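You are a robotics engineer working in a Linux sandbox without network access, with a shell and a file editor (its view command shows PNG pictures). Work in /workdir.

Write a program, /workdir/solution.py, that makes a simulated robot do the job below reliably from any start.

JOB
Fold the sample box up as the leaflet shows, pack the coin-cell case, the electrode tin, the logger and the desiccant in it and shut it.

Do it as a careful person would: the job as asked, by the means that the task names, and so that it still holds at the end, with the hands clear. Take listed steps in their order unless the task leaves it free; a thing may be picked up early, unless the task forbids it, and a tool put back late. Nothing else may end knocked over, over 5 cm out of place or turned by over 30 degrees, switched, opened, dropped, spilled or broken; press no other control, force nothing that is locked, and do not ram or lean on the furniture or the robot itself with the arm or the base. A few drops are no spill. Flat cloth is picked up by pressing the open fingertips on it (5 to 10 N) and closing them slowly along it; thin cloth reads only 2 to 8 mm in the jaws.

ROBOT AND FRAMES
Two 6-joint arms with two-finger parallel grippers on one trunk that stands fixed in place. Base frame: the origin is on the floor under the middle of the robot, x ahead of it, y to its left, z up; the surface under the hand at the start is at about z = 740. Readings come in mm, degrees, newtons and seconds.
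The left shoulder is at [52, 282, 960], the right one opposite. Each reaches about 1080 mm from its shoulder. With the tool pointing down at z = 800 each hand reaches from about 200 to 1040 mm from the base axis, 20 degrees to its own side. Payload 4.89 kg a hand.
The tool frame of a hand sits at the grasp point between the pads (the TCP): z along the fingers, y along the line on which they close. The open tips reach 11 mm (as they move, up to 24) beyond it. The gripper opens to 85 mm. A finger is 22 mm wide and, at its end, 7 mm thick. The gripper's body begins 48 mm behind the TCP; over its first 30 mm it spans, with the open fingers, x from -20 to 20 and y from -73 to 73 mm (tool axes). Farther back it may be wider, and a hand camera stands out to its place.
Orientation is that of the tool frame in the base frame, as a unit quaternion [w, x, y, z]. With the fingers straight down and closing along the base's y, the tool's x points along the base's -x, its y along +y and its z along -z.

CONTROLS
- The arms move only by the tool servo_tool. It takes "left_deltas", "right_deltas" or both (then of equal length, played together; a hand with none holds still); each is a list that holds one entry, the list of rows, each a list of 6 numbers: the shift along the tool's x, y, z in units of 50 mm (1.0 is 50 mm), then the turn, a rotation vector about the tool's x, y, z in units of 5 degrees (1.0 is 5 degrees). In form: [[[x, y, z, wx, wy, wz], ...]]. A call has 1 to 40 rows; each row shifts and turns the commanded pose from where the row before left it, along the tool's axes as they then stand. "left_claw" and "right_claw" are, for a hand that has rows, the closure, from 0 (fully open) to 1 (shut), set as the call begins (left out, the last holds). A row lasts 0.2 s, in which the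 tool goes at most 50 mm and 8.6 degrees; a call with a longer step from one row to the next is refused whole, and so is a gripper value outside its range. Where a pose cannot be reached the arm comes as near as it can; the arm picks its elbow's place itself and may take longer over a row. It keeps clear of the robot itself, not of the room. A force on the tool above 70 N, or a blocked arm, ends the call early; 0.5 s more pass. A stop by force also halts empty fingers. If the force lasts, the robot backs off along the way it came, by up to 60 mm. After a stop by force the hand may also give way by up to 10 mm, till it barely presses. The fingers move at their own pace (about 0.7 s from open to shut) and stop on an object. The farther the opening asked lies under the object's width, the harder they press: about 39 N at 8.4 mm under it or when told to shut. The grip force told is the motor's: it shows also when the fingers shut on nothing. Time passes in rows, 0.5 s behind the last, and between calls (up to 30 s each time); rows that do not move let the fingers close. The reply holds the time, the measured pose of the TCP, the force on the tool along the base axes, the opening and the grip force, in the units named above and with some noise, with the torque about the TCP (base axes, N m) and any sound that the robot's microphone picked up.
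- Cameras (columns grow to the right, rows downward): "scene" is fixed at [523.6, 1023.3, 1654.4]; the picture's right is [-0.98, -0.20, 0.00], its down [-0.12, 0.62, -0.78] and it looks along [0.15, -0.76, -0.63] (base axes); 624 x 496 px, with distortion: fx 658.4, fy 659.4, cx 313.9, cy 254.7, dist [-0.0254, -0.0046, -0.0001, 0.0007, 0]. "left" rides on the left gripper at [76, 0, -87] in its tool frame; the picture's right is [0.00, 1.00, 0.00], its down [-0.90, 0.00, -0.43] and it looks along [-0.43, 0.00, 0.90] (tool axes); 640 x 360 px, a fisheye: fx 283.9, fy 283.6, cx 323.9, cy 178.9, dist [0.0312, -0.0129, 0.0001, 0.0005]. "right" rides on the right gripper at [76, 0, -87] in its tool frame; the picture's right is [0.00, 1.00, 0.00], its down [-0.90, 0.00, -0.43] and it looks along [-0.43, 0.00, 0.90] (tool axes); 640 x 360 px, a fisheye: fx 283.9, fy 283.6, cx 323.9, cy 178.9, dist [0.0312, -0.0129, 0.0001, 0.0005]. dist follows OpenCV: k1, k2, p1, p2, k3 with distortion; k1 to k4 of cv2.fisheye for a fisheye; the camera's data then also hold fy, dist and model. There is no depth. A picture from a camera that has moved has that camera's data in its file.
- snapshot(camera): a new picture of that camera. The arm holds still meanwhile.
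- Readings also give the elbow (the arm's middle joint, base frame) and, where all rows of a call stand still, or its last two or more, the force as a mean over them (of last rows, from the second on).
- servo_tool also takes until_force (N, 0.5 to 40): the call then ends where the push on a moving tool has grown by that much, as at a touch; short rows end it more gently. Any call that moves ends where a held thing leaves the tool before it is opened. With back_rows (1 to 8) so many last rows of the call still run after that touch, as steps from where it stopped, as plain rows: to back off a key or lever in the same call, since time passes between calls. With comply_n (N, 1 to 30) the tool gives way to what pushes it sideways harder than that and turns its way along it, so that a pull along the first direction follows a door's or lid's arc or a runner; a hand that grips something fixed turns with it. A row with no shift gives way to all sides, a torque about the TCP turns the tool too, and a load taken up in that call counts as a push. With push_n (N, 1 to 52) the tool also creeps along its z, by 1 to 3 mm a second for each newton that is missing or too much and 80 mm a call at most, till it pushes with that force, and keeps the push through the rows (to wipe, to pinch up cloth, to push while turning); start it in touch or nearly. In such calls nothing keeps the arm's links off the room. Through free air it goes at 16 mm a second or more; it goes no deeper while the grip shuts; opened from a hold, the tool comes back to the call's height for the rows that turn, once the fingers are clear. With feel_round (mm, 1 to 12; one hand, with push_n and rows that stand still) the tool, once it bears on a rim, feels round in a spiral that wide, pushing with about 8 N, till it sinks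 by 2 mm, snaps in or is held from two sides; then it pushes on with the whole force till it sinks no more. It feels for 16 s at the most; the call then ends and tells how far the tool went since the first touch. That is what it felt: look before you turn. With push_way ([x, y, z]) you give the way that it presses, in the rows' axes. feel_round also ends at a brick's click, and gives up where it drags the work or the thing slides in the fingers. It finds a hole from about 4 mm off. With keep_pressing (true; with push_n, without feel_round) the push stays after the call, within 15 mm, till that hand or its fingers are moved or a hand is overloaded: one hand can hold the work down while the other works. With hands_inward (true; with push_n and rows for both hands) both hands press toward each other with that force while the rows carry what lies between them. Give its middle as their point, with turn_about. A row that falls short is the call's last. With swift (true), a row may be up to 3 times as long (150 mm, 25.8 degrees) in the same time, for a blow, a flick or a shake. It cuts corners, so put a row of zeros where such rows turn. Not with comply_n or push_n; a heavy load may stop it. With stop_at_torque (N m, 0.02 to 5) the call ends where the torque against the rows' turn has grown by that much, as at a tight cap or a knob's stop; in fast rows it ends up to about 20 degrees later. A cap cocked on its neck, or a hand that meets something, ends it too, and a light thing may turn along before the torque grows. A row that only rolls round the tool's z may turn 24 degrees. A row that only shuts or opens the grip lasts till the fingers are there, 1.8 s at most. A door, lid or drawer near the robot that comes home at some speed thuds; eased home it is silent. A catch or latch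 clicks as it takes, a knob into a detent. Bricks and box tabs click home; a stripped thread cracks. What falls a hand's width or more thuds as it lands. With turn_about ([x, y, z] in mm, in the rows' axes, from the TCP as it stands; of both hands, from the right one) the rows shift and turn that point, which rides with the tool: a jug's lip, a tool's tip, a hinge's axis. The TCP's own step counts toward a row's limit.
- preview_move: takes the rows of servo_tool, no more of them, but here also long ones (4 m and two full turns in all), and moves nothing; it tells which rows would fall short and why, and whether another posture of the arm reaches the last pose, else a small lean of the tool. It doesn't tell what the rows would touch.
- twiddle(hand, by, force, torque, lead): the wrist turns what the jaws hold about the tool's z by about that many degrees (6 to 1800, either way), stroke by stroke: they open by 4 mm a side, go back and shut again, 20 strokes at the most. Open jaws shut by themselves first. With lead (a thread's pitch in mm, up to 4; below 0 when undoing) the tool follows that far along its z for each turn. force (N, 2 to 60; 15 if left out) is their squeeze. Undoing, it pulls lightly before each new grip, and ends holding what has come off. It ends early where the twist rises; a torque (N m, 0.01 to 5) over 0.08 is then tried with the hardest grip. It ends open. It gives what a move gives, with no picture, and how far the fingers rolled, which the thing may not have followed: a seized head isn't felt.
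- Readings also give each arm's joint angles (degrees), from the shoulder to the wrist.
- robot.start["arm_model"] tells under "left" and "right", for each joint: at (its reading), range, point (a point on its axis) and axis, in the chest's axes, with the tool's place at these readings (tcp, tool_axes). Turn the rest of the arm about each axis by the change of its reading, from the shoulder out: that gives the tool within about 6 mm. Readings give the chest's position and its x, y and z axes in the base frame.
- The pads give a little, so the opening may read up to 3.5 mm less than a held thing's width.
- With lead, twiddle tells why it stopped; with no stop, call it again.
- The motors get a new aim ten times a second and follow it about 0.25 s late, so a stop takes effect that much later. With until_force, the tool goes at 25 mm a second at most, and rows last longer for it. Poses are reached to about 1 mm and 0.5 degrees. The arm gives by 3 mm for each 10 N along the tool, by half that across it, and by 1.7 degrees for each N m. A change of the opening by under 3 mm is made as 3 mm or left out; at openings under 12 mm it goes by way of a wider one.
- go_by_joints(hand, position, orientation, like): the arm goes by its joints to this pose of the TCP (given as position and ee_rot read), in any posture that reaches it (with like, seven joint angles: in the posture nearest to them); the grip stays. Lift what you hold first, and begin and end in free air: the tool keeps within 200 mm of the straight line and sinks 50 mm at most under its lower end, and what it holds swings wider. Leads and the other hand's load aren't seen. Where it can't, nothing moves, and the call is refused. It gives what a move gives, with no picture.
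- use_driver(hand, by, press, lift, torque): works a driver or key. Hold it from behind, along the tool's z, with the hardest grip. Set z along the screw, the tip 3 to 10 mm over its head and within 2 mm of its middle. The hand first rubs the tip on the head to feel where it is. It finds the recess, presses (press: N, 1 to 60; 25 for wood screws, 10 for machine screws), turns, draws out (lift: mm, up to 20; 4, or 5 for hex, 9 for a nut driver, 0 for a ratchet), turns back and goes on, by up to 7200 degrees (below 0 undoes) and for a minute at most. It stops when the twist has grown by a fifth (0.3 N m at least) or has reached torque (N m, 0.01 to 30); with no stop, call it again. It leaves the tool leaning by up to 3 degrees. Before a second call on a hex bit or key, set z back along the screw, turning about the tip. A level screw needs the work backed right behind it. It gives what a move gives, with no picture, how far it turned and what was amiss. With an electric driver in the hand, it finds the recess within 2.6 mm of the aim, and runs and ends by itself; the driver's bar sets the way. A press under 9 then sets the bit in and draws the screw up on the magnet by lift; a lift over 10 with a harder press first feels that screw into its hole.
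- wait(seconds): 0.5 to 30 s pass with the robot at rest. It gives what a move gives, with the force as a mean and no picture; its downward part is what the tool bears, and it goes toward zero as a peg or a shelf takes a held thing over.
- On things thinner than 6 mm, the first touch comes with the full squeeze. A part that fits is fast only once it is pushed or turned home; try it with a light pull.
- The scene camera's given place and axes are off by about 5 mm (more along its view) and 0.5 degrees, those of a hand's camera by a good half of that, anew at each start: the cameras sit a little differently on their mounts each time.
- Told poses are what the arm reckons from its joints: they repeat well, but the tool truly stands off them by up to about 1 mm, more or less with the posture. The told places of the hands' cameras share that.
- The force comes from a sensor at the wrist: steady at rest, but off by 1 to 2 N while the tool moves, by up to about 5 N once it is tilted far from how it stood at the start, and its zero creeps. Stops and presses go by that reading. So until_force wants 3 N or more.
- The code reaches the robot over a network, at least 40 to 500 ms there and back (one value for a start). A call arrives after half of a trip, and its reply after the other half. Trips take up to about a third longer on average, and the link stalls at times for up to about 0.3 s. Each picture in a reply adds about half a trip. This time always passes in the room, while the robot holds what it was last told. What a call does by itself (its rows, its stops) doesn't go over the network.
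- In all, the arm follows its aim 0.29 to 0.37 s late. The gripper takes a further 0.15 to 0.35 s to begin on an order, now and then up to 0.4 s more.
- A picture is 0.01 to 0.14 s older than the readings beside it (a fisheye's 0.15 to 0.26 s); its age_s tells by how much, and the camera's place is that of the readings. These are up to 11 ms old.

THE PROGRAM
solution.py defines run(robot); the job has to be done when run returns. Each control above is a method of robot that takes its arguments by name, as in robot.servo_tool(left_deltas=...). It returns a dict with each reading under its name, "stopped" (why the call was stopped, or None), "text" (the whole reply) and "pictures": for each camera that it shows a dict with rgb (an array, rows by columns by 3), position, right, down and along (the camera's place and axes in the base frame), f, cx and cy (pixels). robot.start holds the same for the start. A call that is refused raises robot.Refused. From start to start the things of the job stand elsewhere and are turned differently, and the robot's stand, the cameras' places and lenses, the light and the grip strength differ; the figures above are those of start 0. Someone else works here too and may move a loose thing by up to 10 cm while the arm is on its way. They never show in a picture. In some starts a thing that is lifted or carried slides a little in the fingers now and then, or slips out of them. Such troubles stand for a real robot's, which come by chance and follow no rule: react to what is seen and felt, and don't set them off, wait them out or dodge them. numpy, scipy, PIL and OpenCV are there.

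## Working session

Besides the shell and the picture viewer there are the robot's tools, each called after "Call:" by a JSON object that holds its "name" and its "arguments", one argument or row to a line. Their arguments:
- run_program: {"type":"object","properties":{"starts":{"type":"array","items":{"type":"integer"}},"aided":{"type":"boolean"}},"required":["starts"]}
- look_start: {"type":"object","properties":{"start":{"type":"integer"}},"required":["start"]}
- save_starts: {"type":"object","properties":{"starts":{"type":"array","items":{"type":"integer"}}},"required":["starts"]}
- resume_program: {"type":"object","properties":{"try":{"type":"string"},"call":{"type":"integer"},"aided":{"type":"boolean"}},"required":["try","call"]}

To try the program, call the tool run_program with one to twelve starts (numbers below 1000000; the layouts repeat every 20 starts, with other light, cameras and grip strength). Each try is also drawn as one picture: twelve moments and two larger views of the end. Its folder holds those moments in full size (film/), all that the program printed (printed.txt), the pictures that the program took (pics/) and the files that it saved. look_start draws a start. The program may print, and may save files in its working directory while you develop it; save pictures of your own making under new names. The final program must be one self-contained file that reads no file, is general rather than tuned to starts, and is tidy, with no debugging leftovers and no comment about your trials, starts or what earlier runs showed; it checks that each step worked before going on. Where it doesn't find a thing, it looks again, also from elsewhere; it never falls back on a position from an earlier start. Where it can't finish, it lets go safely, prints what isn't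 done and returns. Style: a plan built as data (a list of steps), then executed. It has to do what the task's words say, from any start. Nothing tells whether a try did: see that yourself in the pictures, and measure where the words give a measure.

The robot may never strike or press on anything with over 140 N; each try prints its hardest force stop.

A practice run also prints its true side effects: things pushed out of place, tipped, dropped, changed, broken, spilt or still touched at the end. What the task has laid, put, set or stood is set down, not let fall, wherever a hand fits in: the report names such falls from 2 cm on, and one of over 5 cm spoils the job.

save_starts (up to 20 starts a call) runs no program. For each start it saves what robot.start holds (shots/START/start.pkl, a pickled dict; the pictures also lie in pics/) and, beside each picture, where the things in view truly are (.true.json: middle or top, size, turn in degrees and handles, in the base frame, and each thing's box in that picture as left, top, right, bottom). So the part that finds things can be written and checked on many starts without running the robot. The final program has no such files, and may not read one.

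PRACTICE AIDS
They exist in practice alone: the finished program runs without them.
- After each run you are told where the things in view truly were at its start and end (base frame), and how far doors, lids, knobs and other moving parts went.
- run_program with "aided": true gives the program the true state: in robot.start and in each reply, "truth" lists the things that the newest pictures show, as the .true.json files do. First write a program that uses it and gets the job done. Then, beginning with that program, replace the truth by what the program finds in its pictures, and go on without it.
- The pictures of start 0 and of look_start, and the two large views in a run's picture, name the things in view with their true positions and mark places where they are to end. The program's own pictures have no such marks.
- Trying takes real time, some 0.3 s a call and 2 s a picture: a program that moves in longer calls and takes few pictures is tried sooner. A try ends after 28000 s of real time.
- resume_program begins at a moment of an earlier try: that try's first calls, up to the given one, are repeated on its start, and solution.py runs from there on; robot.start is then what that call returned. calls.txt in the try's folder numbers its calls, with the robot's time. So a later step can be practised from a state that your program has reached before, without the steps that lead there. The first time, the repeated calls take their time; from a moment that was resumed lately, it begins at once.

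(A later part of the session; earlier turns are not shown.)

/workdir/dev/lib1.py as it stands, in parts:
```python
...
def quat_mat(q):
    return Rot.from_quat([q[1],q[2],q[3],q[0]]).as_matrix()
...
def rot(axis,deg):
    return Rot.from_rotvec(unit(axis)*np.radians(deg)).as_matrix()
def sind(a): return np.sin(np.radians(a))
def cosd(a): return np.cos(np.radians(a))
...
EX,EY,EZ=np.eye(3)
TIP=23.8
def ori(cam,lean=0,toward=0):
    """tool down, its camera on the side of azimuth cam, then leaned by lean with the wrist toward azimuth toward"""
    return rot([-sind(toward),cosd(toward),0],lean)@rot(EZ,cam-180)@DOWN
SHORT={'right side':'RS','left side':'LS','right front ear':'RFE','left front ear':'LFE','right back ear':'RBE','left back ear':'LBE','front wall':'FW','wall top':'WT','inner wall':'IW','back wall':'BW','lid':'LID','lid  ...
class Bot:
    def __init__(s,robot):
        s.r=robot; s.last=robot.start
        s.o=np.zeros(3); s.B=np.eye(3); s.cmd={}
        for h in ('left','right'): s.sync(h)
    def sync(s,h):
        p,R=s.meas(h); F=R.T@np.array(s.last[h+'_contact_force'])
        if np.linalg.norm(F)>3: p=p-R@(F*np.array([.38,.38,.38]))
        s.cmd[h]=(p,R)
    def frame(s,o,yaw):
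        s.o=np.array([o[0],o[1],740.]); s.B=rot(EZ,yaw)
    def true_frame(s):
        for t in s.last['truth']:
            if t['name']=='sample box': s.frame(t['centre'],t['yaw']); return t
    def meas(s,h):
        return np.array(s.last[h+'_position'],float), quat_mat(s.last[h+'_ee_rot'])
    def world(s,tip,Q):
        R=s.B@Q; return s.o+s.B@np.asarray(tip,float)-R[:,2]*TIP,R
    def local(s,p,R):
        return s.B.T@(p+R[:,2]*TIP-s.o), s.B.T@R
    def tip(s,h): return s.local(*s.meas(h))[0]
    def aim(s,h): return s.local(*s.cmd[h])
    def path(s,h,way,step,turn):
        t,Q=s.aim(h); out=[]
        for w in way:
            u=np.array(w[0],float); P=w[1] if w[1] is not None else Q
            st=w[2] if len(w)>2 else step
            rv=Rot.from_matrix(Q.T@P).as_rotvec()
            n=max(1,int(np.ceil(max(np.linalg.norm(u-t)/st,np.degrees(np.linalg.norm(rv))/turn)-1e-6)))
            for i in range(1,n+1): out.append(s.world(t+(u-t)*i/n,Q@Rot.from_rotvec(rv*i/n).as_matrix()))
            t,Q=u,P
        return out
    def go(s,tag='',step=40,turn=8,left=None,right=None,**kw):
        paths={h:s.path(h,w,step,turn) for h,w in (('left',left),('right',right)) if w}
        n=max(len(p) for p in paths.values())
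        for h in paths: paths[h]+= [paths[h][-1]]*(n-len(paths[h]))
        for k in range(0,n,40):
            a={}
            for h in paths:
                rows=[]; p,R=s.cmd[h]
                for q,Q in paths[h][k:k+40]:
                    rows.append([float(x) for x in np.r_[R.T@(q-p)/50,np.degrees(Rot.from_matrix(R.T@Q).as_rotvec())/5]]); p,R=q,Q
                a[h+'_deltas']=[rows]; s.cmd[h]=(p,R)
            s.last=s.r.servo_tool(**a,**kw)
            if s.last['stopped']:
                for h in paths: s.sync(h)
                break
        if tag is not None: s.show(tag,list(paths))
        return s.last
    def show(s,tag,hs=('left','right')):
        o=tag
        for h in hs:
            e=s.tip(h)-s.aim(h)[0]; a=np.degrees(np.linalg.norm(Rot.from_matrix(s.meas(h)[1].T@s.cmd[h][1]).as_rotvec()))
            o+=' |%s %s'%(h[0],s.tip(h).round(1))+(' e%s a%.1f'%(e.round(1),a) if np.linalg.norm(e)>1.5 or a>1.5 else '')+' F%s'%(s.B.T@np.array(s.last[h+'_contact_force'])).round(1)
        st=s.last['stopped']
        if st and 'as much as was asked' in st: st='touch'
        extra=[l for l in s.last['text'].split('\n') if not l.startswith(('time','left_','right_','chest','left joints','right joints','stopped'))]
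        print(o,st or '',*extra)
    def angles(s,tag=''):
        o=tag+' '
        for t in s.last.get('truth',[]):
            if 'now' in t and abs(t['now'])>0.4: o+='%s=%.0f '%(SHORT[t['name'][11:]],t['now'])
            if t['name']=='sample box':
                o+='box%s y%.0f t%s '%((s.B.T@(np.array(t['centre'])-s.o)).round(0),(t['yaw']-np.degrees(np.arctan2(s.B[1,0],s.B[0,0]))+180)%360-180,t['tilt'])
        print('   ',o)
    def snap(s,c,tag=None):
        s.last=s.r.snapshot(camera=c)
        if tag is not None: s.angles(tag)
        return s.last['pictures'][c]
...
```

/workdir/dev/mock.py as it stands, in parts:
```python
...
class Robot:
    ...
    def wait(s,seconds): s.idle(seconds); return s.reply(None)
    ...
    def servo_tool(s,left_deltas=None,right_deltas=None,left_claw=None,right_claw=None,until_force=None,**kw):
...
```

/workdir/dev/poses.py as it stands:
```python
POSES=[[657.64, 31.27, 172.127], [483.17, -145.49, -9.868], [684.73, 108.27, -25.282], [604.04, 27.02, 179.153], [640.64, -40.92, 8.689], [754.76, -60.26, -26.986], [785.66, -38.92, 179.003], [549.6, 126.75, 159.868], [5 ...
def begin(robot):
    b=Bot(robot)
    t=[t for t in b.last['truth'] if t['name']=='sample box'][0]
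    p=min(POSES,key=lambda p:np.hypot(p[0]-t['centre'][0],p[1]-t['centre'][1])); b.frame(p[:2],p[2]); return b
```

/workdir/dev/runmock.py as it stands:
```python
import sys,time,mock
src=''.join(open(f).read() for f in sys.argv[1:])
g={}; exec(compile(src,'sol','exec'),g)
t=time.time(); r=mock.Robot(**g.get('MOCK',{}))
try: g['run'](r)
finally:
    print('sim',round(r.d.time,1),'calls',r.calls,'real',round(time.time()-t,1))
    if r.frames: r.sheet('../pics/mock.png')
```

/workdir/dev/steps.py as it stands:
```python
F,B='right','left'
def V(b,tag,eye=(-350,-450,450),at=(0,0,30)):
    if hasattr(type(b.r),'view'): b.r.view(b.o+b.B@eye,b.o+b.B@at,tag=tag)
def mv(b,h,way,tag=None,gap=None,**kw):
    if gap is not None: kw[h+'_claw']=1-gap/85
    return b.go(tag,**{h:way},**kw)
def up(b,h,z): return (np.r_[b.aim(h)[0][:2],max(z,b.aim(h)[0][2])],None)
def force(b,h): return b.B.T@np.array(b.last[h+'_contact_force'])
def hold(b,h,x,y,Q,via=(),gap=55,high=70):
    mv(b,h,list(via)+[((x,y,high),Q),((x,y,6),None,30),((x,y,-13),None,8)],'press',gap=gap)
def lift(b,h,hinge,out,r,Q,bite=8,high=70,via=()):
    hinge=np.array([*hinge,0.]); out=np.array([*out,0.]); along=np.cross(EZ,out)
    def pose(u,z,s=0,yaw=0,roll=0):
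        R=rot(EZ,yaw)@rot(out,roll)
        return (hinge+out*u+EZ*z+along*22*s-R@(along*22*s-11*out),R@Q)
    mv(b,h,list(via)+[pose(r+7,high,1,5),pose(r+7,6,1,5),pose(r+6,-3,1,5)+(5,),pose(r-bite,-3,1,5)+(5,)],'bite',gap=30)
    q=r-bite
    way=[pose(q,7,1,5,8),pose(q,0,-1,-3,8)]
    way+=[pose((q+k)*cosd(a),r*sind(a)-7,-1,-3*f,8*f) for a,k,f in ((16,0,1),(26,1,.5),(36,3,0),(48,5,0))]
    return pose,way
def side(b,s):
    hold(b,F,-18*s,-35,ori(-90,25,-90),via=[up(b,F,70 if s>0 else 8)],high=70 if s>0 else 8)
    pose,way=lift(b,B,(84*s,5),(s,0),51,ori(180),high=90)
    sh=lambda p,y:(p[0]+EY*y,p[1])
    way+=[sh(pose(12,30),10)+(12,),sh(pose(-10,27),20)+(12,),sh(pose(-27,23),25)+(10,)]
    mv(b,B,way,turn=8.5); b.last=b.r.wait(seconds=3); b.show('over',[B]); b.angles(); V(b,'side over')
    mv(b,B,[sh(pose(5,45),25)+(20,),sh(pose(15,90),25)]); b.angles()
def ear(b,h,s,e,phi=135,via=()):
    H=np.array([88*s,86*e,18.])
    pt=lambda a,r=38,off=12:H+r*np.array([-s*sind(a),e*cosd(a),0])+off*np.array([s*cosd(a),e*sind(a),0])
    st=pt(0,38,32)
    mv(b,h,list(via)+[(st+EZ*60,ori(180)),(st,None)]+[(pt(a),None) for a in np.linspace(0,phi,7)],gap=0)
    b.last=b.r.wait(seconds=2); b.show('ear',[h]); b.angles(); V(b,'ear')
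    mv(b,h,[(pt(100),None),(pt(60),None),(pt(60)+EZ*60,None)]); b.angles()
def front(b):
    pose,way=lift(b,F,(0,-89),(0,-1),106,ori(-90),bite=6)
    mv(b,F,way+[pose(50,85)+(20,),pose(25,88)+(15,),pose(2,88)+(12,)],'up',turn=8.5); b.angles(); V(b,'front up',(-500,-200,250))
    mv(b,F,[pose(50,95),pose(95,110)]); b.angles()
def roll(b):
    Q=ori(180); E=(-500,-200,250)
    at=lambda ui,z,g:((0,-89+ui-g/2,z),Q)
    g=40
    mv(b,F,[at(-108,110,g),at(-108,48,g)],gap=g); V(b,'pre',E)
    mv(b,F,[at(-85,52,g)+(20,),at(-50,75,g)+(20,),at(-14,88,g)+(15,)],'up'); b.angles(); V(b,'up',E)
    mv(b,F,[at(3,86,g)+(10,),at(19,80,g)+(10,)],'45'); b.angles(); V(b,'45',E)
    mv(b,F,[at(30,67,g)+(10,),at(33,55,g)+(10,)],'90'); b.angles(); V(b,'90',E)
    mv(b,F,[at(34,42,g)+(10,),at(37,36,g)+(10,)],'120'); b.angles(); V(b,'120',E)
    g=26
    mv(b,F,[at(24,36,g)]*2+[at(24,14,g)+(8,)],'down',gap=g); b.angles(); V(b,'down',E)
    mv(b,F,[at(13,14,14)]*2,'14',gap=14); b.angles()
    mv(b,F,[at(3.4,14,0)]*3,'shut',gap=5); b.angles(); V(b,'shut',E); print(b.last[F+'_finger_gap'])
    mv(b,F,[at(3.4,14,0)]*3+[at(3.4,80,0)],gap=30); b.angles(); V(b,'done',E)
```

Call:
{"name": "run_program", "arguments": {
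  "starts": [4],
  "aided": true
}}

```text
start 4: the program ran to its end; ended at 105 s after 41 calls; force stops 0; side effects: sample box is still touched; picture: runs/016_start4/film.png
truly, at the start (base frame, mm): sample box middle [641.0, -41.0, 741.0], turned 9.0 degrees; coin-cell case middle [770.0, -436.0, 748.0], turned 49.0 degrees; sample box inside top [640.0, -39.0, 743.0], turned 9.0 degrees; electrode tin middle [626.0, -336.0, 749.0], turned -100.0 degrees; logger middle [909.0, 290.0, 748.0], turned -4.0 degrees; desiccant middle [749.0, 380.0, 748.0], turned 81.0 degrees; sample box left front ear middle [550.0, -171.0, 741.0], turned to -0.0 degrees (shut 90.0, open 0.0); sample box inner wall middle [667.0, -211.0, 741.0], turned to -0.0 degrees (shut 90.0, open 0.0); sample box wall top middle [662.0, -183.0, 741.0], turned to -0.0 degrees (shut 90.0, open 0.0); sample box front wall middle [658.0, -154.0, 741.0], turned to -0.0 degrees (shut 90.0, open 0.0); sample box left side middle [532.0, -57.0, 741.0], turned to -0.0 degrees (shut 90.0, open 0.0); sample box right front ear middle [766.0, -138.0, 741.0], turned to -0.0 degrees (shut 90.0, open 0.0); sample box lid flap middle [591.0, 285.0, 741.0], turned to 0.0 degrees (shut 90.0, open 0.0); sample box lid middle [607.0, 181.0, 741.0], turned to 0.0 degrees (shut 90.0, open 0.0); sample box left lid wing middle [508.0, 169.0, 741.0], turned to 0.0 degrees (shut 90.0, open 0.0); sample box right lid wing middle [704.0, 199.0, 741.0], turned to 0.0 degrees (shut 90.0, open 0.0)
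truly, at the end (base frame, mm): sample box middle [625.0, -93.0, 741.0], turned 26.0 degrees; coin-cell case middle [770.0, -436.0, 748.0], turned 49.0 degrees; sample box inside top [624.0, -92.0, 743.0], turned 26.0 degrees; electrode tin middle [626.0, -336.0, 749.0], turned -100.0 degrees; logger middle [909.0, 290.0, 748.0], turned -4.0 degrees; desiccant middle [749.0, 380.0, 748.0], turned 81.0 degrees; sample box right back ear middle [665.0, 53.0, 762.0], turned to 1.2 degrees (shut 90.0, open 0.0); sample box back wall middle [575.0, 10.0, 742.0], turned to 0.4 degrees (shut 90.0, open 0.0); sample box right side middle [715.0, -50.0, 762.0], turned to 51.8 degrees (shut 90.0, open 0.0); sample box front wall middle [674.0, -197.0, 742.0], turned to -0.1 degrees (shut 90.0, open 0.0); sample box right front ear middle [765.0, -153.0, 761.0], turned to -1.5 degrees (shut 90.0, open 0.0); sample box wall top middle [687.0, -223.0, 742.0], turned to 0.0 degrees (shut 90.0, open 0.0); sample box left side middle [526.0, -141.0, 742.0], turned to 0.2 degrees (shut 90.0, open 0.0); sample box lid middle [527.0, 109.0, 742.0], turned to -0.4 degrees (shut 90.0, open 0.0); sample box inner wall middle [699.0, -248.0, 742.0], turned to 0.0 degrees (shut 90.0, open 0.0); sample box left back ear middle [476.0, -38.0, 742.0], turned to 0.0 degrees (shut 90.0, open 0.0)
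truly, parts that move: sample box left front ear turns from 90 (shut) to 0 (open) degrees: -0 at the start, -0 to -0 on the way, 0 at the end; sample box inner wall turns from 90 (shut) to 0 (open) degrees: -0 at the start, -0 to 0.2 on the way, 0 at the end; sample box wall top turns from 90 (shut) to 0 (open) degrees: -0 at the start, -0.1 to -0 on the way, 0 at the end; sample box front wall turns from 90 (shut) to 0 (open) degrees: -0 at the start, -0.1 to 0.1 on the way, -0.1 at the end; sample box left side turns from 90 (shut) to 0 (open) degrees: -0 at the start, -0 to 0.2 on the way, 0.2 at the end; sample box right front ear turns from 90 (shut) to 0 (open) degrees: -0 at the start, -3.1 to -0 on the way, -1.5 at the end; sample box lid flap turns from 90 (shut) to 0 (open) degrees: 0 at the start, 0 to 0 on the way, 0 at the end; sample box lid turns from 90 (shut) to 0 (open) degrees: 0 at the start, -0.4 to 0 on the way, -0.4 at the end
3.8 39.3] 
bite |l [146.    6.9  -0.7] e[6.1 0.9 2.3] a1.1 F[17.3  0.1  0.6] 
over |l [70.3 30.1 25.1] e[2.3 0.1 2.1] a0.6 F[ 6.6 -1.5  1.9] 
     box[-1.  0.  1.] y0 t0 RS=136 RBE=-3 RFE=-3 
     box[-1.  0.  1.] y0 t0 RS=77 RBE=-1 RFE=-1 
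press |r [ 18.8 -35.1   4.3] F[-0.8  0.   1.7] stopped in row 4 (right hand): the held thing left the tool; the commanded pose is now the measured one
bite |l [-142.    5.   -4.] e[-2.1  1.  -1. ] a0.7 F[-11.    1.3   2.4] 
over |l [-66.9  30.3  22.6] F[-0.2  0.2 -0.5] 
     box[12.  1.  1.] y1 t0 RS=77 RFE=-1 RBE=-1 
     box[12.  1.  1.] y1 t0 RS=77 RFE=-1 RBE=-1 
    sides box[12.  1.  1.] y1 t0 RS=77 RFE=-1 RBE=-1 
ear |l [-51.3  68.1  17.9] F[-0.2 -0.1 -0.4] 
     box[12.  1.  1.] y1 t0 RS=77 RFE=-1 RBE=-1 
     box[12.  1.  1.] y1 t0 RS=77 RFE=-1 
ear |l [53.8 67.8 17.7] F[ 0.1  0.3 -0.3] 
     box[-25. -49.   1.] y17 t0 RBE=1 RS=76 RFE=-1 
     box[-25. -49.   1.] y17 t0 RS=76 RBE=1 RFE=-1 
    back ears box[-25. -49.   1.] y17 t0 RBE=1 RFE=-1 RS=76 
press |l [ 2.1 24.8  0.5] e[ 2.1 -0.2 13.5] a0.2 F[-3.3  2.5 30.1] 
ear |r [-53.6 -67.6  18.6] F[-0.9 -0.6 -0.6] 
     box[-24. -49.   1.] y17 t0 RBE=1 RS=56 
     box[-24. -49.   1.] y17 t0 RBE=1 RS=56 
ear |r [ 52.2 -67.5  17.7] F[ 0.1 -0.8 -0.3] 
     box[-24. -49.   1.] y17 t0 RS=52 RBE=1 RFE=-2 
     box[-24. -49.   1.] y17 t0 RBE=1 RS=52 RFE=-2 
bite |r [   2.6 -204.9    2.9] e[ 1.5 -3.   5.9] a0.5 F[-0.4 -9.2 14.3] 
up |r [  -0.5 -102.2   86.7] F[-0.5 -0.2 -0.1] 
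     box[-24. -49.   1.] y17 t0 RBE=1 RS=52 RFE=-2 
     box[-24. -49.   1.] y17 t0 RBE=1 RS=52 
up |r [  -0.2 -123.1   87.4] F[ 0.1  0.1 -0.2] 
     box[-24. -49.   1.] y17 t0 RBE=1 RS=52 RFE=-2 
45 |r [ -1.  -90.2  78.8] e[-1.  -0.2 -1.2] a0.2 F[0.3 0.1 0.2] 
     box[-24. -49.   1.] y17 t0 RBE=1 RS=52 RFE=-2 
90 |r [ -0.7 -76.2  54.2] F[-0.5  0.1  0. ] 
     box[-24. -49.   1.] y17 t0 RBE=1 RS=52 RFE=-2 
120 |r [ -1.3 -72.6  35.3] e[-1.3 -0.6 -0.7] a0.3 F[ 0.2 -0.1 -0.1] 
     box[-24. -49.   1.] y17 t0 RBE=1 RS=52 RFE=-2 
down |r [ -0.8 -79.1  12.8] e[-0.8 -1.1 -1.2] a0.3 F[ 0.  -0.5  0. ] 
     box[-24. -49.   1.] y17 t0 RBE=1 RS=52 RFE=-2 
14 |r [ -0.7 -83.6  13.4] F[-0.7  0.3 -0.4] 
     box[-23. -49.   1.] y17 t0 RBE=1 RS=52 RFE=-2 
shut |r [ -0.3 -85.6  13.7] F[-0.2  0.1 -0.8] 
     box[-23. -49.   1.] y17 t0 RBE=1 RS=52 RFE=-2 
5.9
     box[-23. -49.   1.] y17 t0 RBE=1 RS=52 RFE=-2 
    end box[-23. -49.   1.] y17 t0 RBE=1 RS=52 RFE=-2 
    end box[-23. -49.   1.] y17 t0 RBE=1 RS=52 RFE=-2
```

```bash
cd /workdir/dev; cat ../runs/016_start4/calls.txt | head -9 | tr '\n' ';'; python3 - <<'E'
s=open('lib1.py').read()
a=s.index("    def frame(s,o,yaw)"); e=s.index("    def show(s")
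new='''    def frame(s,o,yaw):
        s.o=np.array([o[0],o[1],740.]); s.m=1 if cosd(yaw)>0 else -1
        s.B=rot(EZ,yaw)@np.diag([s.m,1,1]); s.M=np.diag([1,s.m,1]); s.yaw=yaw
    def true_frame(s):
        for t in s.last['truth']:
            if t['name']=='sample box': s.frame(t['centre'],t['yaw']); return t
    def meas(s,h):
        return np.array(s.last[h+'_position'],float), quat_mat(s.last[h+'_ee_rot'])
    def world(s,tip,Q):
        R=s.B@Q@s.M; return s.o+s.B@np.asarray(tip,float)-R[:,2]*TIP,R
    def local(s,p,R):
        return s.B.T@(p+R[:,2]*TIP-s.o), s.B.T@R@s.M
    def tip(s,h): return s.local(*s.meas(h))[0]
    def aim(s,h): return s.local(*s.cmd[h])
    def path(s,h,way,step,turn):
        t,Q=s.aim(h); out=[]
        for w in way:
            u=np.array(w[0],float); P=w[1] if w[1] is not None else Q
            st=w[2] if len(w)>2 else step
            rv=Rot.from_matrix(Q.T@P).as_rotvec()
            n=max(1,int(np.ceil(max(np.linalg.norm(u-t)/st,np.degrees(np.linalg.norm(rv))/turn)-1e-6)))
            for i in range(1,n+1): out.append((t+(u-t)*i/n,Q@Rot.from_rotvec(rv*i/n).as_matrix()))
            t,Q=u,P
        return out
    def go(s,tag='',step=45,turn=8.5,left=None,right=None,carrying=False,**kw):
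        paths={h:s.path(h,w,step,turn) for h,w in (('left',left),('right',right)) if w}
        while any(paths.values()):
            n=min(40,max(len(p) for p in paths.values())); a={}
            for h in paths:
                rows=[]; p,R=s.cmd[h]
                for w in paths[h][:n]:
                    q,Q=s.world(*w)
                    rows.append([float(x) for x in np.r_[R.T@(q-p)/50,np.degrees(Rot.from_matrix(R.T@Q).as_rotvec())/5]]); p,R=q,Q
                a[h+'_deltas']=[rows+[[0.]*6]*(n-len(rows))]; s.cmd[h]=(p,R)
            s.last=s.r.servo_tool(**a,**kw); st=s.last['stopped']
            if st:
                for h in paths: s.sync(h)
                if carrying or 'left the tool' not in st: break
                s.show('(let go)')
                n=int(st.split('row ')[1].split()[0])-1
                paths={h:s.path(h,p[n:] or p[-1:],48,8.55) for h,p in paths.items()}
            else: paths={h:p[n:] for h,p in paths.items() if p[n:]}
        if tag is not None: s.show(tag,[h for h,w in (('left',left),('right',right)) if w])
        return s.last
'''
s=s[:a]+new+s[e:]
s=s.replace("s.o=np.zeros(3); s.B=np.eye(3); s.cmd={}","s.frame([0,0],0); s.cmd={}")
s=s.replace("np.degrees(np.arctan2(s.B[1,0],s.B[0,0]))","s.yaw")
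s=s.replace("    def snap(s","""    def need(s,**lim):
        d={SHORT[t['name'][11:]]:t['now'] for t in s.last['truth'] if 'now' in t}
        for k,v in lim.items(): assert d.get(k,999)>v,(k,d.get(k))
    def snap(s""")
open('lib1.py','w').write(s)
E
cat > t6.py <<'E'
def run(robot):
    b=Bot(robot); b.frame([640.64,-40.92],8.689)
    side(b,-1); b.need(LS=70)
    ear(b,B,-1,1); ear(b,B,1,1)
    b.go(None,right=[up(b,F,80),((0,-200,100),ori(180))])
    b.snap('right','back ears'); b.need(LBE=60,RBE=60)
    hold(b,B,0,25,ori(90,20,90))
    ear(b,F,-1,-1); ear(b,F,1,-1); b.need(LFE=60,RFE=60)
    front(b); b.need(FW=30); roll(b)
    b.snap('right','end'); b.snap('scene','end')
E
cat lib1.py steps.py t6.py > ../solution.py
```

```text
1 0.1 s snapshot;2 5.4 s servo_tool;3 10.1 s servo_tool;4 13.5 s servo_tool;5 17.2 s wait;6 19.7 s servo_tool;7 21.0 s servo_tool;8 24.9 s servo_tool;9 29.2 s servo_tool;
```

Call:
{"name": "resume_program", "arguments": {
  "try": "016_start4",
  "call": 6,
  "aided": true
}}

```text
start 4: the program ran to its end; ended at 107 s after 37 calls; force stops 0; side effects: sample box is still touched; sample box inner is still touched; picture: runs/017_start4/film.png
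truly, at the start (base frame, mm): sample box middle [641.0, -41.0, 741.0], turned 9.0 degrees; coin-cell case middle [770.0, -436.0, 748.0], turned 49.0 degrees; sample box inside top [640.0, -39.0, 743.0], turned 9.0 degrees; electrode tin middle [626.0, -336.0, 749.0], turned -100.0 degrees; logger middle [909.0, 290.0, 748.0], turned -4.0 degrees; desiccant middle [749.0, 380.0, 748.0], turned 81.0 degrees; sample box left front ear middle [550.0, -171.0, 741.0], turned to -0.0 degrees (shut 90.0, open 0.0); sample box inner wall middle [667.0, -211.0, 741.0], turned to -0.0 degrees (shut 90.0, open 0.0); sample box wall top middle [662.0, -183.0, 741.0], turned to -0.0 degrees (shut 90.0, open 0.0); sample box front wall middle [658.0, -154.0, 741.0], turned to -0.0 degrees (shut 90.0, open 0.0); sample box left side middle [532.0, -57.0, 741.0], turned to -0.0 degrees (shut 90.0, open 0.0); sample box right front ear middle [766.0, -138.0, 741.0], turned to -0.0 degrees (shut 90.0, open 0.0); sample box lid flap middle [591.0, 285.0, 741.0], turned to 0.0 degrees (shut 90.0, open 0.0); sample box lid middle [607.0, 181.0, 741.0], turned to 0.0 degrees (shut 90.0, open 0.0); sample box left lid wing middle [508.0, 169.0, 741.0], turned to 0.0 degrees (shut 90.0, open 0.0); sample box right lid wing middle [704.0, 199.0, 741.0], turned to 0.0 degrees (shut 90.0, open 0.0)
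truly, at the end (base frame, mm): sample box middle [648.0, -40.0, 741.0], turned 8.0 degrees; coin-cell case middle [770.0, -436.0, 748.0], turned 49.0 degrees; sample box inside top [647.0, -38.0, 743.0], turned 8.0 degrees; electrode tin middle [626.0, -336.0, 749.0], turned -100.0 degrees; logger middle [909.0, 290.0, 748.0], turned -4.0 degrees; desiccant middle [749.0, 380.0, 748.0], turned 81.0 degrees; sample box inner wall middle [660.0, -125.0, 809.0], turned to 15.5 degrees (shut 90.0, open 0.0); sample box wall top middle [664.0, -147.0, 791.0], turned to 61.6 degrees (shut 90.0, open 0.0); sample box front wall middle [662.0, -139.0, 765.0], turned to 65.2 degrees (shut 90.0, open 0.0); sample box left back ear middle [573.0, 40.0, 773.0], turned to 81.2 degrees (shut 90.0, open 0.0); sample box back wall middle [631.0, 74.0, 741.0], turned to 0.0 degrees (shut 90.0, open 0.0); sample box left front ear middle [600.0, -138.0, 773.0], turned to 82.0 degrees (shut 90.0, open 0.0); sample box right back ear middle [696.0, 62.0, 772.0], turned to 73.2 degrees (shut 90.0, open 0.0); sample box left side middle [559.0, -53.0, 766.0], turned to 76.3 degrees (shut 90.0, open 0.0); sample box right side middle [736.0, -27.0, 767.0], turned to 77.2 degrees (shut 90.0, open 0.0); sample box right front ear middle [722.0, -119.0, 773.0], turned to 82.4 degrees (shut 90.0, open 0.0)
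truly, parts that move: sample box left front ear turns from 90 (shut) to 0 (open) degrees: -0 at the start, -0.4 to 145.6 on the way, 82 at the end; sample box inner wall turns from 90 (shut) to 0 (open) degrees: -0 at the start, -0 to 28.1 on the way, 15.5 at the end; sample box wall top turns from 90 (shut) to 0 (open) degrees: -0 at the start, -0 to 80 on the way, 61.6 at the end; sample box front wall turns from 90 (shut) to 0 (open) degrees: -0 at the start, -0 to 96.1 on the way, 65.2 at the end; sample box left side turns from 90 (shut) to 0 (open) degrees: -0 at the start, -0 to 134.3 on the way, 76.3 at the end; sample box right front ear turns from 90 (shut) to 0 (open) degrees: -0 at the start, -3.1 to 134.4 on the way, 82.4 at the end; sample box lid flap turns from 90 (shut) to 0 (open) degrees: 0 at the start, 0 to 0 on the way, 0 at the end; sample box lid turns from 90 (shut) to 0 (open) degrees: 0 at the start, 0 to 0 on the way, 0 at the end
 |r [ 17.6 -35.1  74.2] F[ 0.4 -0.2  1.2] stopped in row 3 (right hand): the held thing left the tool; the commanded pose is now the measured one
    back ears box[ 6. -0.  2.] y-1 t0 RBE=73 LBE=81 RS=76 
press |l [ 2.  24.6  1.3] e[ 2.  -0.4 14.3] a0.5 F[-4.   2.3 33. ] 
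ear |r [-53.2 -67.5  19. ] F[ 0.6 -0.9  1. ] 
     box[ 6. -1.  1.] y-1 t0 LFE=145 LS=73 LBE=81 RBE=73 RS=76 RFE=-1 
     box[ 6. -1.  1.] y-1 t0 LFE=81 LBE=81 RBE=73 LS=73 RS=76 RFE=-1 
ear |r [ 53.4 -67.1  18.1] F[-0.4 -0.7  0.4] 
     box[ 6. -1.  1.] y-1 t0 RFE=134 RS=78 LBE=81 RBE=73 LS=73 LFE=81 
     box[ 6. -1.  1.] y-1 t0 RFE=75 LBE=81 RBE=73 LS=73 RS=76 LFE=81 
bite |r [   2.  -209.2    0. ] e[ 1.  -7.3  3. ] a1.1 F[ -2.1 -18.2   8.9] 
up |r [  -0.5 -102.    87.4] F[-0.3 -1.4  0.7] 
     box[7. 1. 1.] y-1 t0 IW=6 WT=14 LBE=81 FW=82 RBE=73 LS=72 LFE=87 RS=72 RFE=87 
     box[7. 1. 1.] y-1 t0 LBE=81 IW=1 RBE=73 LS=72 RS=72 WT=7 LFE=81 FW=38 RFE=75 
up |r [  -0.6 -122.6   87.3] F[-0.4 -1.3 -0.9] 
     box[ 6. -0.  1.] y-1 t0 IW=4 WT=10 LBE=81 FW=84 LS=72 RBE=73 LFE=88 RS=71 RFE=87 
45 |r [  0.2 -89.6  80.2] F[ 2.1 -2.1  1.6] 
     box[ 6. -0.  1.] y-1 t0 IW=11 WT=20 FW=96 LBE=81 LFE=111 RBE=73 LS=72 RFE=109 RS=71 
90 |r [  0.2 -73.5  60.4] e[0.2 2.5 5.4] a0.5 F[-1.   3.  12.5] 
     box[ 6. -0.  1.] y-1 t0 IW=14 WT=54 FW=96 LFE=122 LBE=81 RFE=121 RBE=73 LS=76 RS=76 
120 |r [  0.8 -71.2  39.9] e[0.8 0.8 3.9] a0.4 F[-0.3 -0.7  9.9] 
     box[ 6. -0.  1.] y-1 t0 WT=75 IW=9 FW=92 LFE=122 RFE=120 LBE=81 RBE=73 LS=85 RS=85 
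down |r [  2.  -80.1  25.6] e[ 2.  -2.1 11.6] a0.6 F[-1.  -8.4 26.6] 
     box[ 6. -0.  1.] y-1 t0 WT=67 IW=28 FW=91 LFE=106 RFE=103 LBE=81 LS=87 RBE=73 RS=86 
14 |r [  1.9 -81.7  21.8] e[1.9 1.3 7.8] a0.6 F[ 0.8 -0.5 17.7] 
     box[ 6. -0.  1.] y-1 t0 WT=75 FW=89 IW=27 LFE=103 RFE=99 LBE=81 LS=89 RBE=73 RS=88 
shut |r [  2.1 -83.9  20.9] e[2.1 1.7 6.9] a0.7 F[ 1.5 -0.8 15.4] 
     box[ 6. -0.  1.] y-1 t0 WT=79 FW=86 IW=27 LFE=99 RFE=95 LBE=81 LS=89 RBE=73 RS=88 
35.3
(let go) |l [ 2.8 25.4  2.1] e[ 2.8  0.4 15.1] a0.2 F[-1.5  2.5  5.5] |r [  2.2 -84.7  22.9] e[-0.5 -0.2  1.8] a0.0 F[-1.2 -0.5  4.7] stopped in row 3 (right hand): the held thing left the tool; the commanded pose is now the measured one
     box[ 7. -0.  1.] y-1 t0 IW=13 WT=53 LBE=81 FW=61 LFE=82 RBE=73 LS=77 RS=78 RFE=81 
    end box[ 7. -0.  1.] y-1 t0 IW=14 WT=58 LBE=81 FW=62 LFE=81 RBE=73 LS=77 RS=78 RFE=81 
    end box[ 7. -0.  1.] y-1 t0 IW=15 WT=61 FW=63 LBE=81 LFE=82 RBE=73 LS=77 RS=77 RFE=82
```

```bash
cd /workdir; head -14 runs/017_start4/printed.txt; cat runs/017_start4/calls.txt | tr '\n' ';'; ls runs/017_start4/pics
```

```text
(let go) |l [111.8  29.7  88.9] e[ 1.6  0.4 -1.4] a0.1 F[ 0.1  0.3 -0.1] |r [ 15.2 -34.5   4.4] F[-0.7  0.8  3.4] stopped in row 4 (right hand): the held thing left the tool; the commanded pose is now the measured one
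press |r [ 18.5 -33.9   3. ] e[ 0.5  1.1 16. ] a0.5 F[-5.2  2.5 34.3] 
bite |l [-142.9    3.9   -4.1] e[-3.1 -0.1 -1.1] a0.8 F[-11.1  -0.1   0.9] 
over |l [-68.8  29.7  22.6] F[-5.8 -1.4  1.9] 
     box[ 6. -0.  1.] y-1 t0 LS=134 RS=77 RFE=-1 RBE=-1 
     box[ 6. -0.  1.] y-1 t0 RS=77 LS=76 RFE=-1 RBE=-1 
ear |l [-51.8  67.9  17.4] F[ 0.8  0.3 -0.1] 
     box[ 7. -0.  1.] y-1 t0 LBE=145 LS=73 RS=77 RFE=-1 RBE=-1 
     box[ 7. -0.  1.] y-1 t0 LBE=81 RS=77 RFE=-1 LS=72 
ear |l [53.3 68.4 17.6] F[ 0.1  0.7 -0.2] 
     box[ 7. -0.  1.] y0 t0 RBE=132 RS=79 RFE=-1 LBE=81 LS=72 
     box[ 7. -0.  1.] y0 t0 RBE=73 RS=76 RFE=-1 LS=72 LBE=81 
(let go) |l [ 62.  115.7  76.6] e[ 0.9  0.3 -1.4] a0.2 F[ 0.3 -0.5 -0.7] |r [ 17.6 -35.1  74.2] F[ 0.4 -0.2  1.2] stopped in row 3 (right hand): the held thing left the tool; the commanded pose is now the measured one
    back ears box[ 6. -0.  2.] y-1 t0 RBE=73 LBE=81 RS=76 
1 0.1 s snapshot;2 5.4 s servo_tool;3 10.1 s servo_tool;4 13.5 s servo_tool;5 17.2 s wait;6 19.7 s servo_tool;7 21.0 s servo_tool;8 22.4 s servo_tool;9 25.8 s servo_tool;10 29.3 s servo_tool;11 33.0 s wait;12 34.6 s servo_tool;13 37.9 s servo_tool;14 40.7 s wait;15 42.3 s servo_tool;16 45.9 s servo_tool;17 48.6 s wait;18 50.2 s servo_tool;19 51.5 s servo_tool;20 54.7 s servo_tool;21 54.9 s snapshot;22 59.8 s servo_tool;23 63.3 s servo_tool;24 66.0 s wait;25 68.5 s servo_tool;26 72.1 s servo_tool;27 74.8 s wait;28 76.4 s servo_tool;29 81.0 s servo_tool;30 84.2 s servo_tool;31 85.8 s servo_tool;32 89.3 s servo_tool;33 91.7 s servo_tool;34 93.3 s servo_tool;35 95.0 s servo_tool;36 97.2 s servo_tool;37 99.7 s servo_tool;38 100.9 s servo_tool;39 102.3 s servo_tool;40 104.8 s servo_tool;41 106.2 s servo_tool;42 106.4 s snapshot;43 106.7 s snapshot;030_right.json
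030_right.png
058_right.json
058_right.png
060_scene.json
060_scene.png
```

View /workdir/runs/017_start4/film.png

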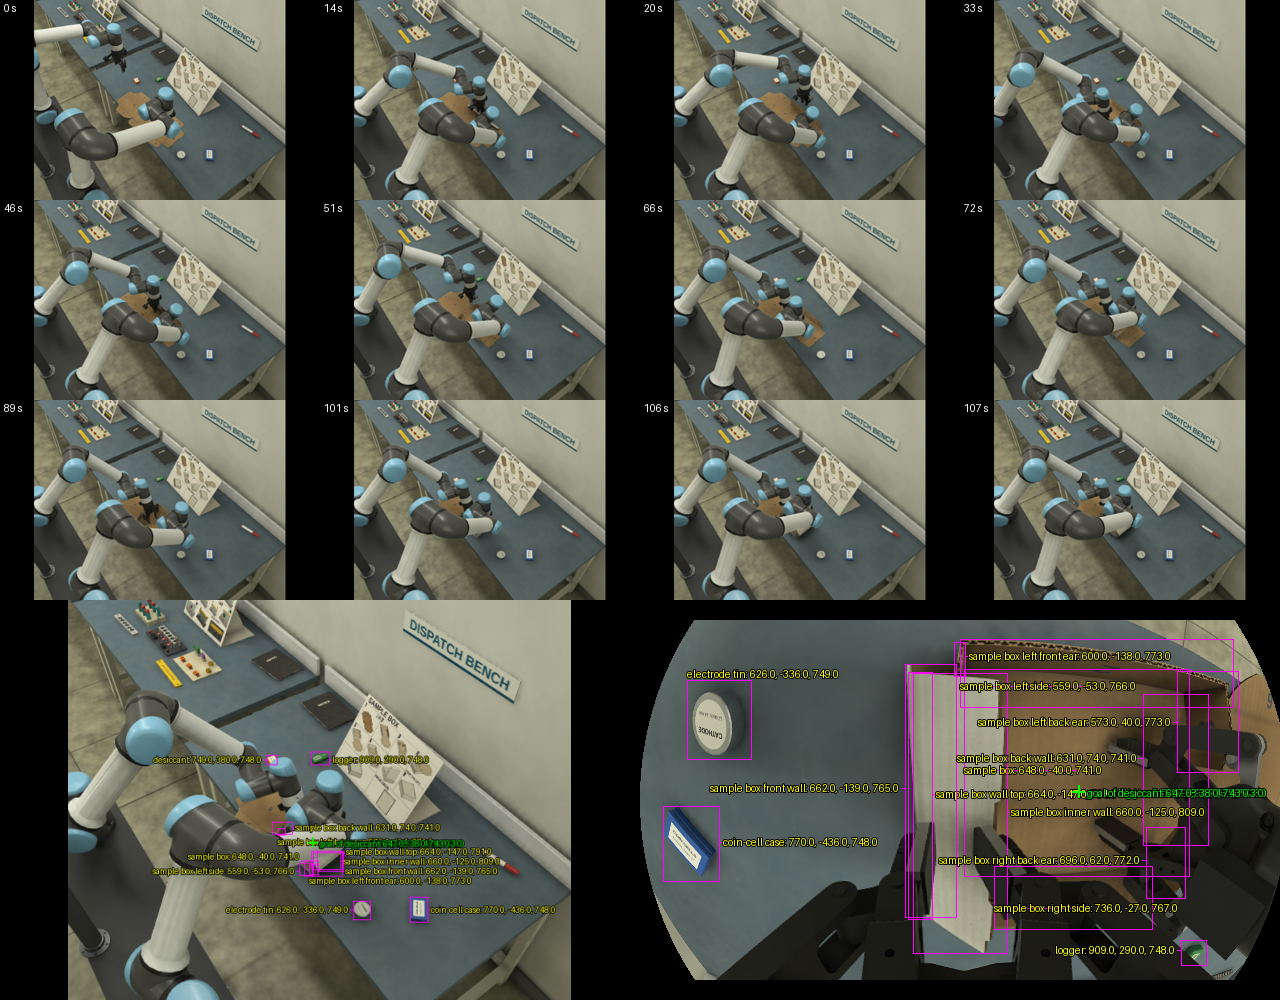

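```bash
cd /workdir; python3 -c "
from PIL import Image
a=Image.open('runs/017_start4/pics/058_right.png').crop((180,0,560,360)).resize((950,900),Image.LANCZOS)
import glob
f=sorted(glob.glob('runs/017_start4/film/*'))
print(f, Image.open(f[0]).size)
b=Image.open('runs/017_start4/pics/060_scene.png'); print(b.size)
o=Image.new('RGB',(1600,900)); o.paste(a,(0,0)); o.paste(b,(960,0)); o.save('pics/a.png')"
```

```text
['runs/017_start4/film/00_0s.png', 'runs/017_start4/film/01_14s.png', 'runs/017_start4/film/02_20s.png', 'runs/017_start4/film/03_33s.png', 'runs/017_start4/film/04_46s.png', 'runs/017_start4/film/05_51s.png', 'runs/017_start4/film/06_66s.png', 'runs/017_start4/film/07_72s.png', 'runs/017_start4/film/08_89s.png', 'runs/017_start4/film/09_101s.png', 'runs/017_start4/film/10_106s.png', 'runs/017_start4/film/11_107s.png'] (640, 400)
(624, 496)
```

View /workdir/pics/a.png

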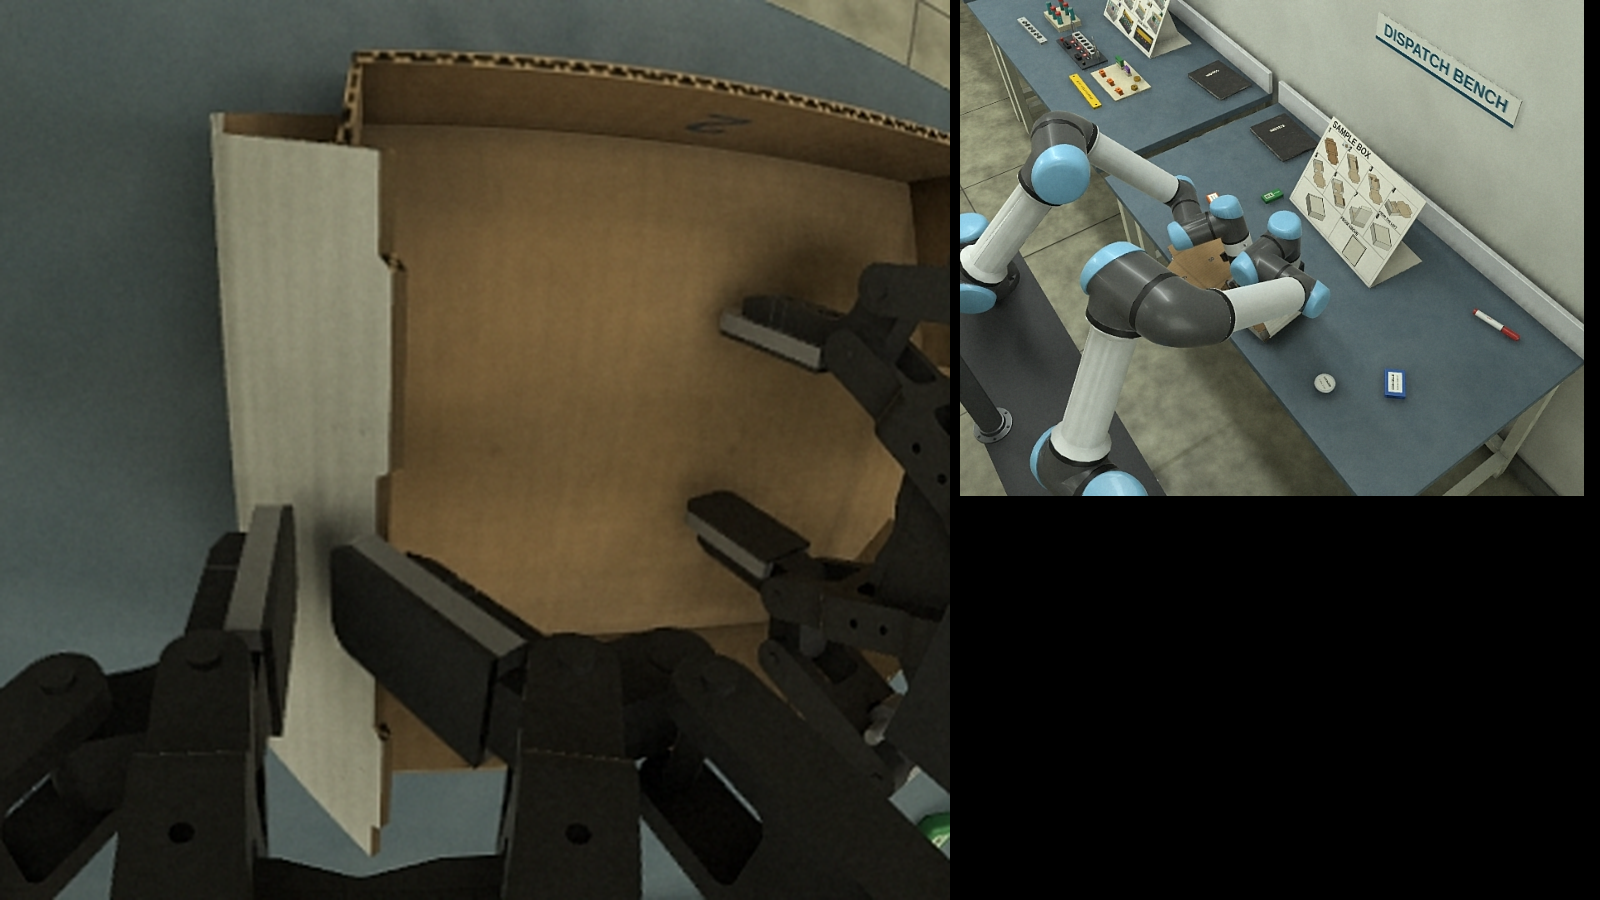

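```bash
cd /workdir/dev; python3 - <<'E'
s=open('lib1.py').read()
s=s.replace("""                for h in paths: s.sync(h)
""","""                for h in s.cmd: s.sync(h)
                for h,w in s.pinned.items(): paths.setdefault(h,[w])
""")
s=s.replace("        while any(paths.values()):","        for h in paths: s.pinned.pop(h,None)\n        while any(paths.values()):")
s=s.replace("s.frame([0,0],0); s.cmd={}","s.frame([0,0],0); s.cmd={}; s.pinned={}")
s=s.replace("    def true_frame(s):","    def shift(s,d):\n        d=np.array(d,float); s.o=s.o+s.B@d; s.pinned={h:(w[0]-d,w[1]) for h,w in s.pinned.items()}\n    def true_frame(s):")
open('lib1.py','w').write(s)
s=open('steps.py').read()
a=s.index("def hold(b"); e=s.index("def ear(b")
s=s[:a]+'''def hold(b,h,x,y,Q,via=(),gap=55,high=70):
    mv(b,h,list(via)+[((x,y,high),Q),((x,y,10),None,30),((x,y,-14),None,8)],'press',gap=gap)
    b.pinned[h]=b.aim(h)
def lift(b,h,hinge,out,r,Q,bite=8,high=70,via=()):
    hinge=np.array([*hinge,0.]); out=np.array([*out,0.]); along=np.cross(EZ,out)
    def pose(u,z,s=0,yaw=0,roll=0):
        R=rot(EZ,yaw)@rot(out,roll)
        return (hinge+out*u+EZ*z+along*22*s-R@(along*22*s-11*out),R@Q)
    q=r-bite
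    mv(b,h,list(via)+[pose(r+8,high,1,5),pose(r+8,6,1,5),pose(r+6,-3,1,5)+(5,),pose(q,-3,1,5)+(5,)],'bite',gap=30)
    for k in range(3):
        if force(b,h)@out>4: break
        mv(b,h,[pose(q-4*k-4,-3,1,5)],'more')
    d=(b.tip(h)-pose(r,0,1,5)[0])@out; print('   edge',d.round(1)); b.shift(d*out)
    way=[pose(q,-3,1,5),pose(q,7,1,5,8),pose(q,0,-1,-3,8)]
    way+=[pose((q+k)*cosd(a),r*sind(a)-7,-1,-3*f,8*f) for a,k,f in ((16,0,1),(26,1,.5),(36,3,0),(48,5,0))]
    return pose,way
def side(b,s):
    if s>0: hold(b,F,-18*s,-35,ori(-90,25,-90),via=[up(b,F,70)],gap=52)
    else: hold(b,F,-18*s,-35,ori(-90,25,-90),via=[up(b,F,10)+(12,),up(b,F,25)],high=25,gap=56)
    pose,way=lift(b,B,(84*s,5),(s,0),51,ori(180),high=90)
    sh=lambda p,y:(p[0]+EY*y,p[1])
    way+=[sh(pose(12,30),10)+(12,),sh(pose(-10,27),20)+(12,),sh(pose(-27,23),25)+(10,)]
    mv(b,B,way); b.last=b.r.wait(seconds=3); b.show('over',[B]); b.angles(); V(b,'side over')
    mv(b,B,[sh(pose(5,45),25)+(20,),sh(pose(15,90),25)]); b.angles()
'''+s[e:s.index("def front(b")]+'''def front(b):
    E=(-500,-200,250)
    pose,way=lift(b,F,(0,-89),(0,-1),106,ori(-90),bite=5)
    way+=[pose(50,85)+(20,),pose(25,90)+(15,),pose(2,92)+(12,)]+[pose(-43*sind(a),54+43*cosd(a)) for a in (15,30,45,60,72)]
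    mv(b,F,way); b.last=b.r.wait(seconds=2); b.show('crease',[F]); b.angles(); V(b,'crease',E)
    mv(b,F,[pose(-20,95),pose(20,115),pose(75,100)]); b.angles()
def roll(b):
    E=(-500,-200,250)
    def at(u,z,lean,g):
        c=np.array([0,cosd(lean),sind(lean)]); Q=ori(180,lean,-90)
        return np.array([0,-89+u,z])+c*g/2+Q[:,2]*(g/44)**2*2,Q
    g=44
    mv(b,F,[at(-85,45,50,g),at(-65,32,50,g)],gap=g); V(b,'pre',E)
    mv(b,F,[at(-4,42,50,g)+(15,)],'up'); b.angles(); V(b,'up',E)
    mv(b,F,[at(-4,36,42,g)+(5,)],'68'); b.angles(); V(b,'68',E)
    mv(b,F,[at(-3,30,34,g)+(5,)],'90'); b.angles(); V(b,'90',E)
    mv(b,F,[at(-3,24,26,g)+(5,),at(-2,16,15,g)+(5,)],'130'); b.angles(); V(b,'130',E)
    mv(b,F,[at(-2,14,8,22)]*2,'22',gap=22); b.angles(); V(b,'down',E)
    mv(b,F,[at(-1.4,14,0,10)]*3,'shut',gap=6); b.angles(); V(b,'shut',E); print(b.last[F+'_finger_gap'])
    mv(b,F,[at(-1.4,14,0,10)]*3+[at(-1.4,90,0,10)],gap=30); b.angles(); V(b,'done',E)
'''
open('steps.py','w').write(s)
E
cat > t6.py <<'E'
def run(robot):
    b=begin(robot)
    b.snap('right')
    side(b,1); b.need(RS=70); side(b,-1); b.need(LS=70)
    ear(b,B,-1,1); ear(b,B,1,1)
    mv(b,F,[up(b,F,80),((0,-200,100),ori(180))],gap=62)
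    b.snap('right','back ears'); b.need(LBE=60,RBE=60)
    hold(b,B,0,25,ori(90,20,90),gap=70)
    ear(b,F,-1,-1); ear(b,F,1,-1); b.need(LFE=60,RFE=60)
    front(b); b.need(FW=30); roll(b)
    b.snap('right','end')
E
python3 runmock.py lib1.py steps.py poses.py t6.py | tail -24
```

```text
ear |r [ 52.3 -68.   18.1] F[-0.7 -1.6 -0.1]  
     box[1. 0. 1.] y0 t0 RS=75 LS=79 RBE=78 LBE=78 RFE=136 LFE=80 
     box[1. 0. 1.] y0 t0 RS=79 LS=79 RBE=78 LBE=78 RFE=77 LFE=80 
bite |r [   1.1 -206.4   -0.7] e[ 0.  -3.5  2.3] a0.0 F[ 0.1 -9.4  7.8]  
   edge -1.5
crease |r [  0.1 -59.9  69. ] e[ 0.1 -0.8  1.7] a0.0 F[-2.4 -1.6  5. ]  
     box[1. 1. 1.] y0 t0 RS=82 LS=82 RBE=78 LBE=78 RFE=103 LFE=103 FW=92 WT=57 IW=9 
     box[1. 1. 1.] y0 t0 RS=79 LS=79 RBE=78 LBE=78 RFE=78 LFE=80 FW=50 WT=28 
up |r [  0.1 -78.2  58.3] F[ 1.6 -2.6  1.9]  
     box[1. 2. 1.] y0 t0 RS=81 LS=80 RBE=78 LBE=78 RFE=94 LFE=94 FW=89 WT=43 IW=4 
68 |r [ -0.  -75.6  51.8] e[-0.  -0.3  2.6] a0.0 F[ 0.1 -0.9  7. ]  
     box[1. 2. 1.] y0 t0 RS=82 LS=82 RBE=78 LBE=78 RFE=96 LFE=97 FW=90 WT=56 IW=8 
90 |r [  0.  -72.9  43.2] e[ 0.  -0.3  2.6] a0.0 F[ 0.2 -0.7  7. ]  
     box[1. 2. 1.] y0 t0 RS=87 LS=86 RBE=78 LBE=78 RFE=98 LFE=99 FW=91 WT=75 IW=9 
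130 |r [  0.  -68.8  21.7] e[0.  0.4 1.9] a0.0 F[0.1 1.2 5.1]  
     box[1. 2. 1.] y0 t0 RS=90 LS=90 RBE=78 LBE=78 RFE=90 LFE=90 FW=90 WT=99 IW=26 
22 |r [  0.  -78.3  16.2] e[0.  1.8 1.1] a0.0 F[0.2 4.8 2.9]  
     box[1. 2. 1.] y0 t0 RS=90 LS=90 RBE=78 LBE=78 RFE=90 LFE=90 FW=89 WT=97 IW=63 
shut |r [  0.3 -84.2  14.3] F[ 0.1  3.2 -1.7]   sound: click
     box[1. 2. 1.] y0 t0 RS=89 LS=89 RBE=78 LBE=78 RFE=90 LFE=90 FW=90 WT=90 IW=90 
7.634802252045488
     box[1. 2. 1.] y0 t0 RS=89 LS=89 RBE=78 LBE=78 RFE=90 LFE=90 FW=90 WT=90 IW=90 
    end box[1. 2. 1.] y0 t0 RS=89 LS=89 RBE=78 LBE=78 RFE=90 LFE=90 FW=90 WT=90 IW=90 BW=0 LID=-0 
sim 95.4 calls 40 real 19.9
```

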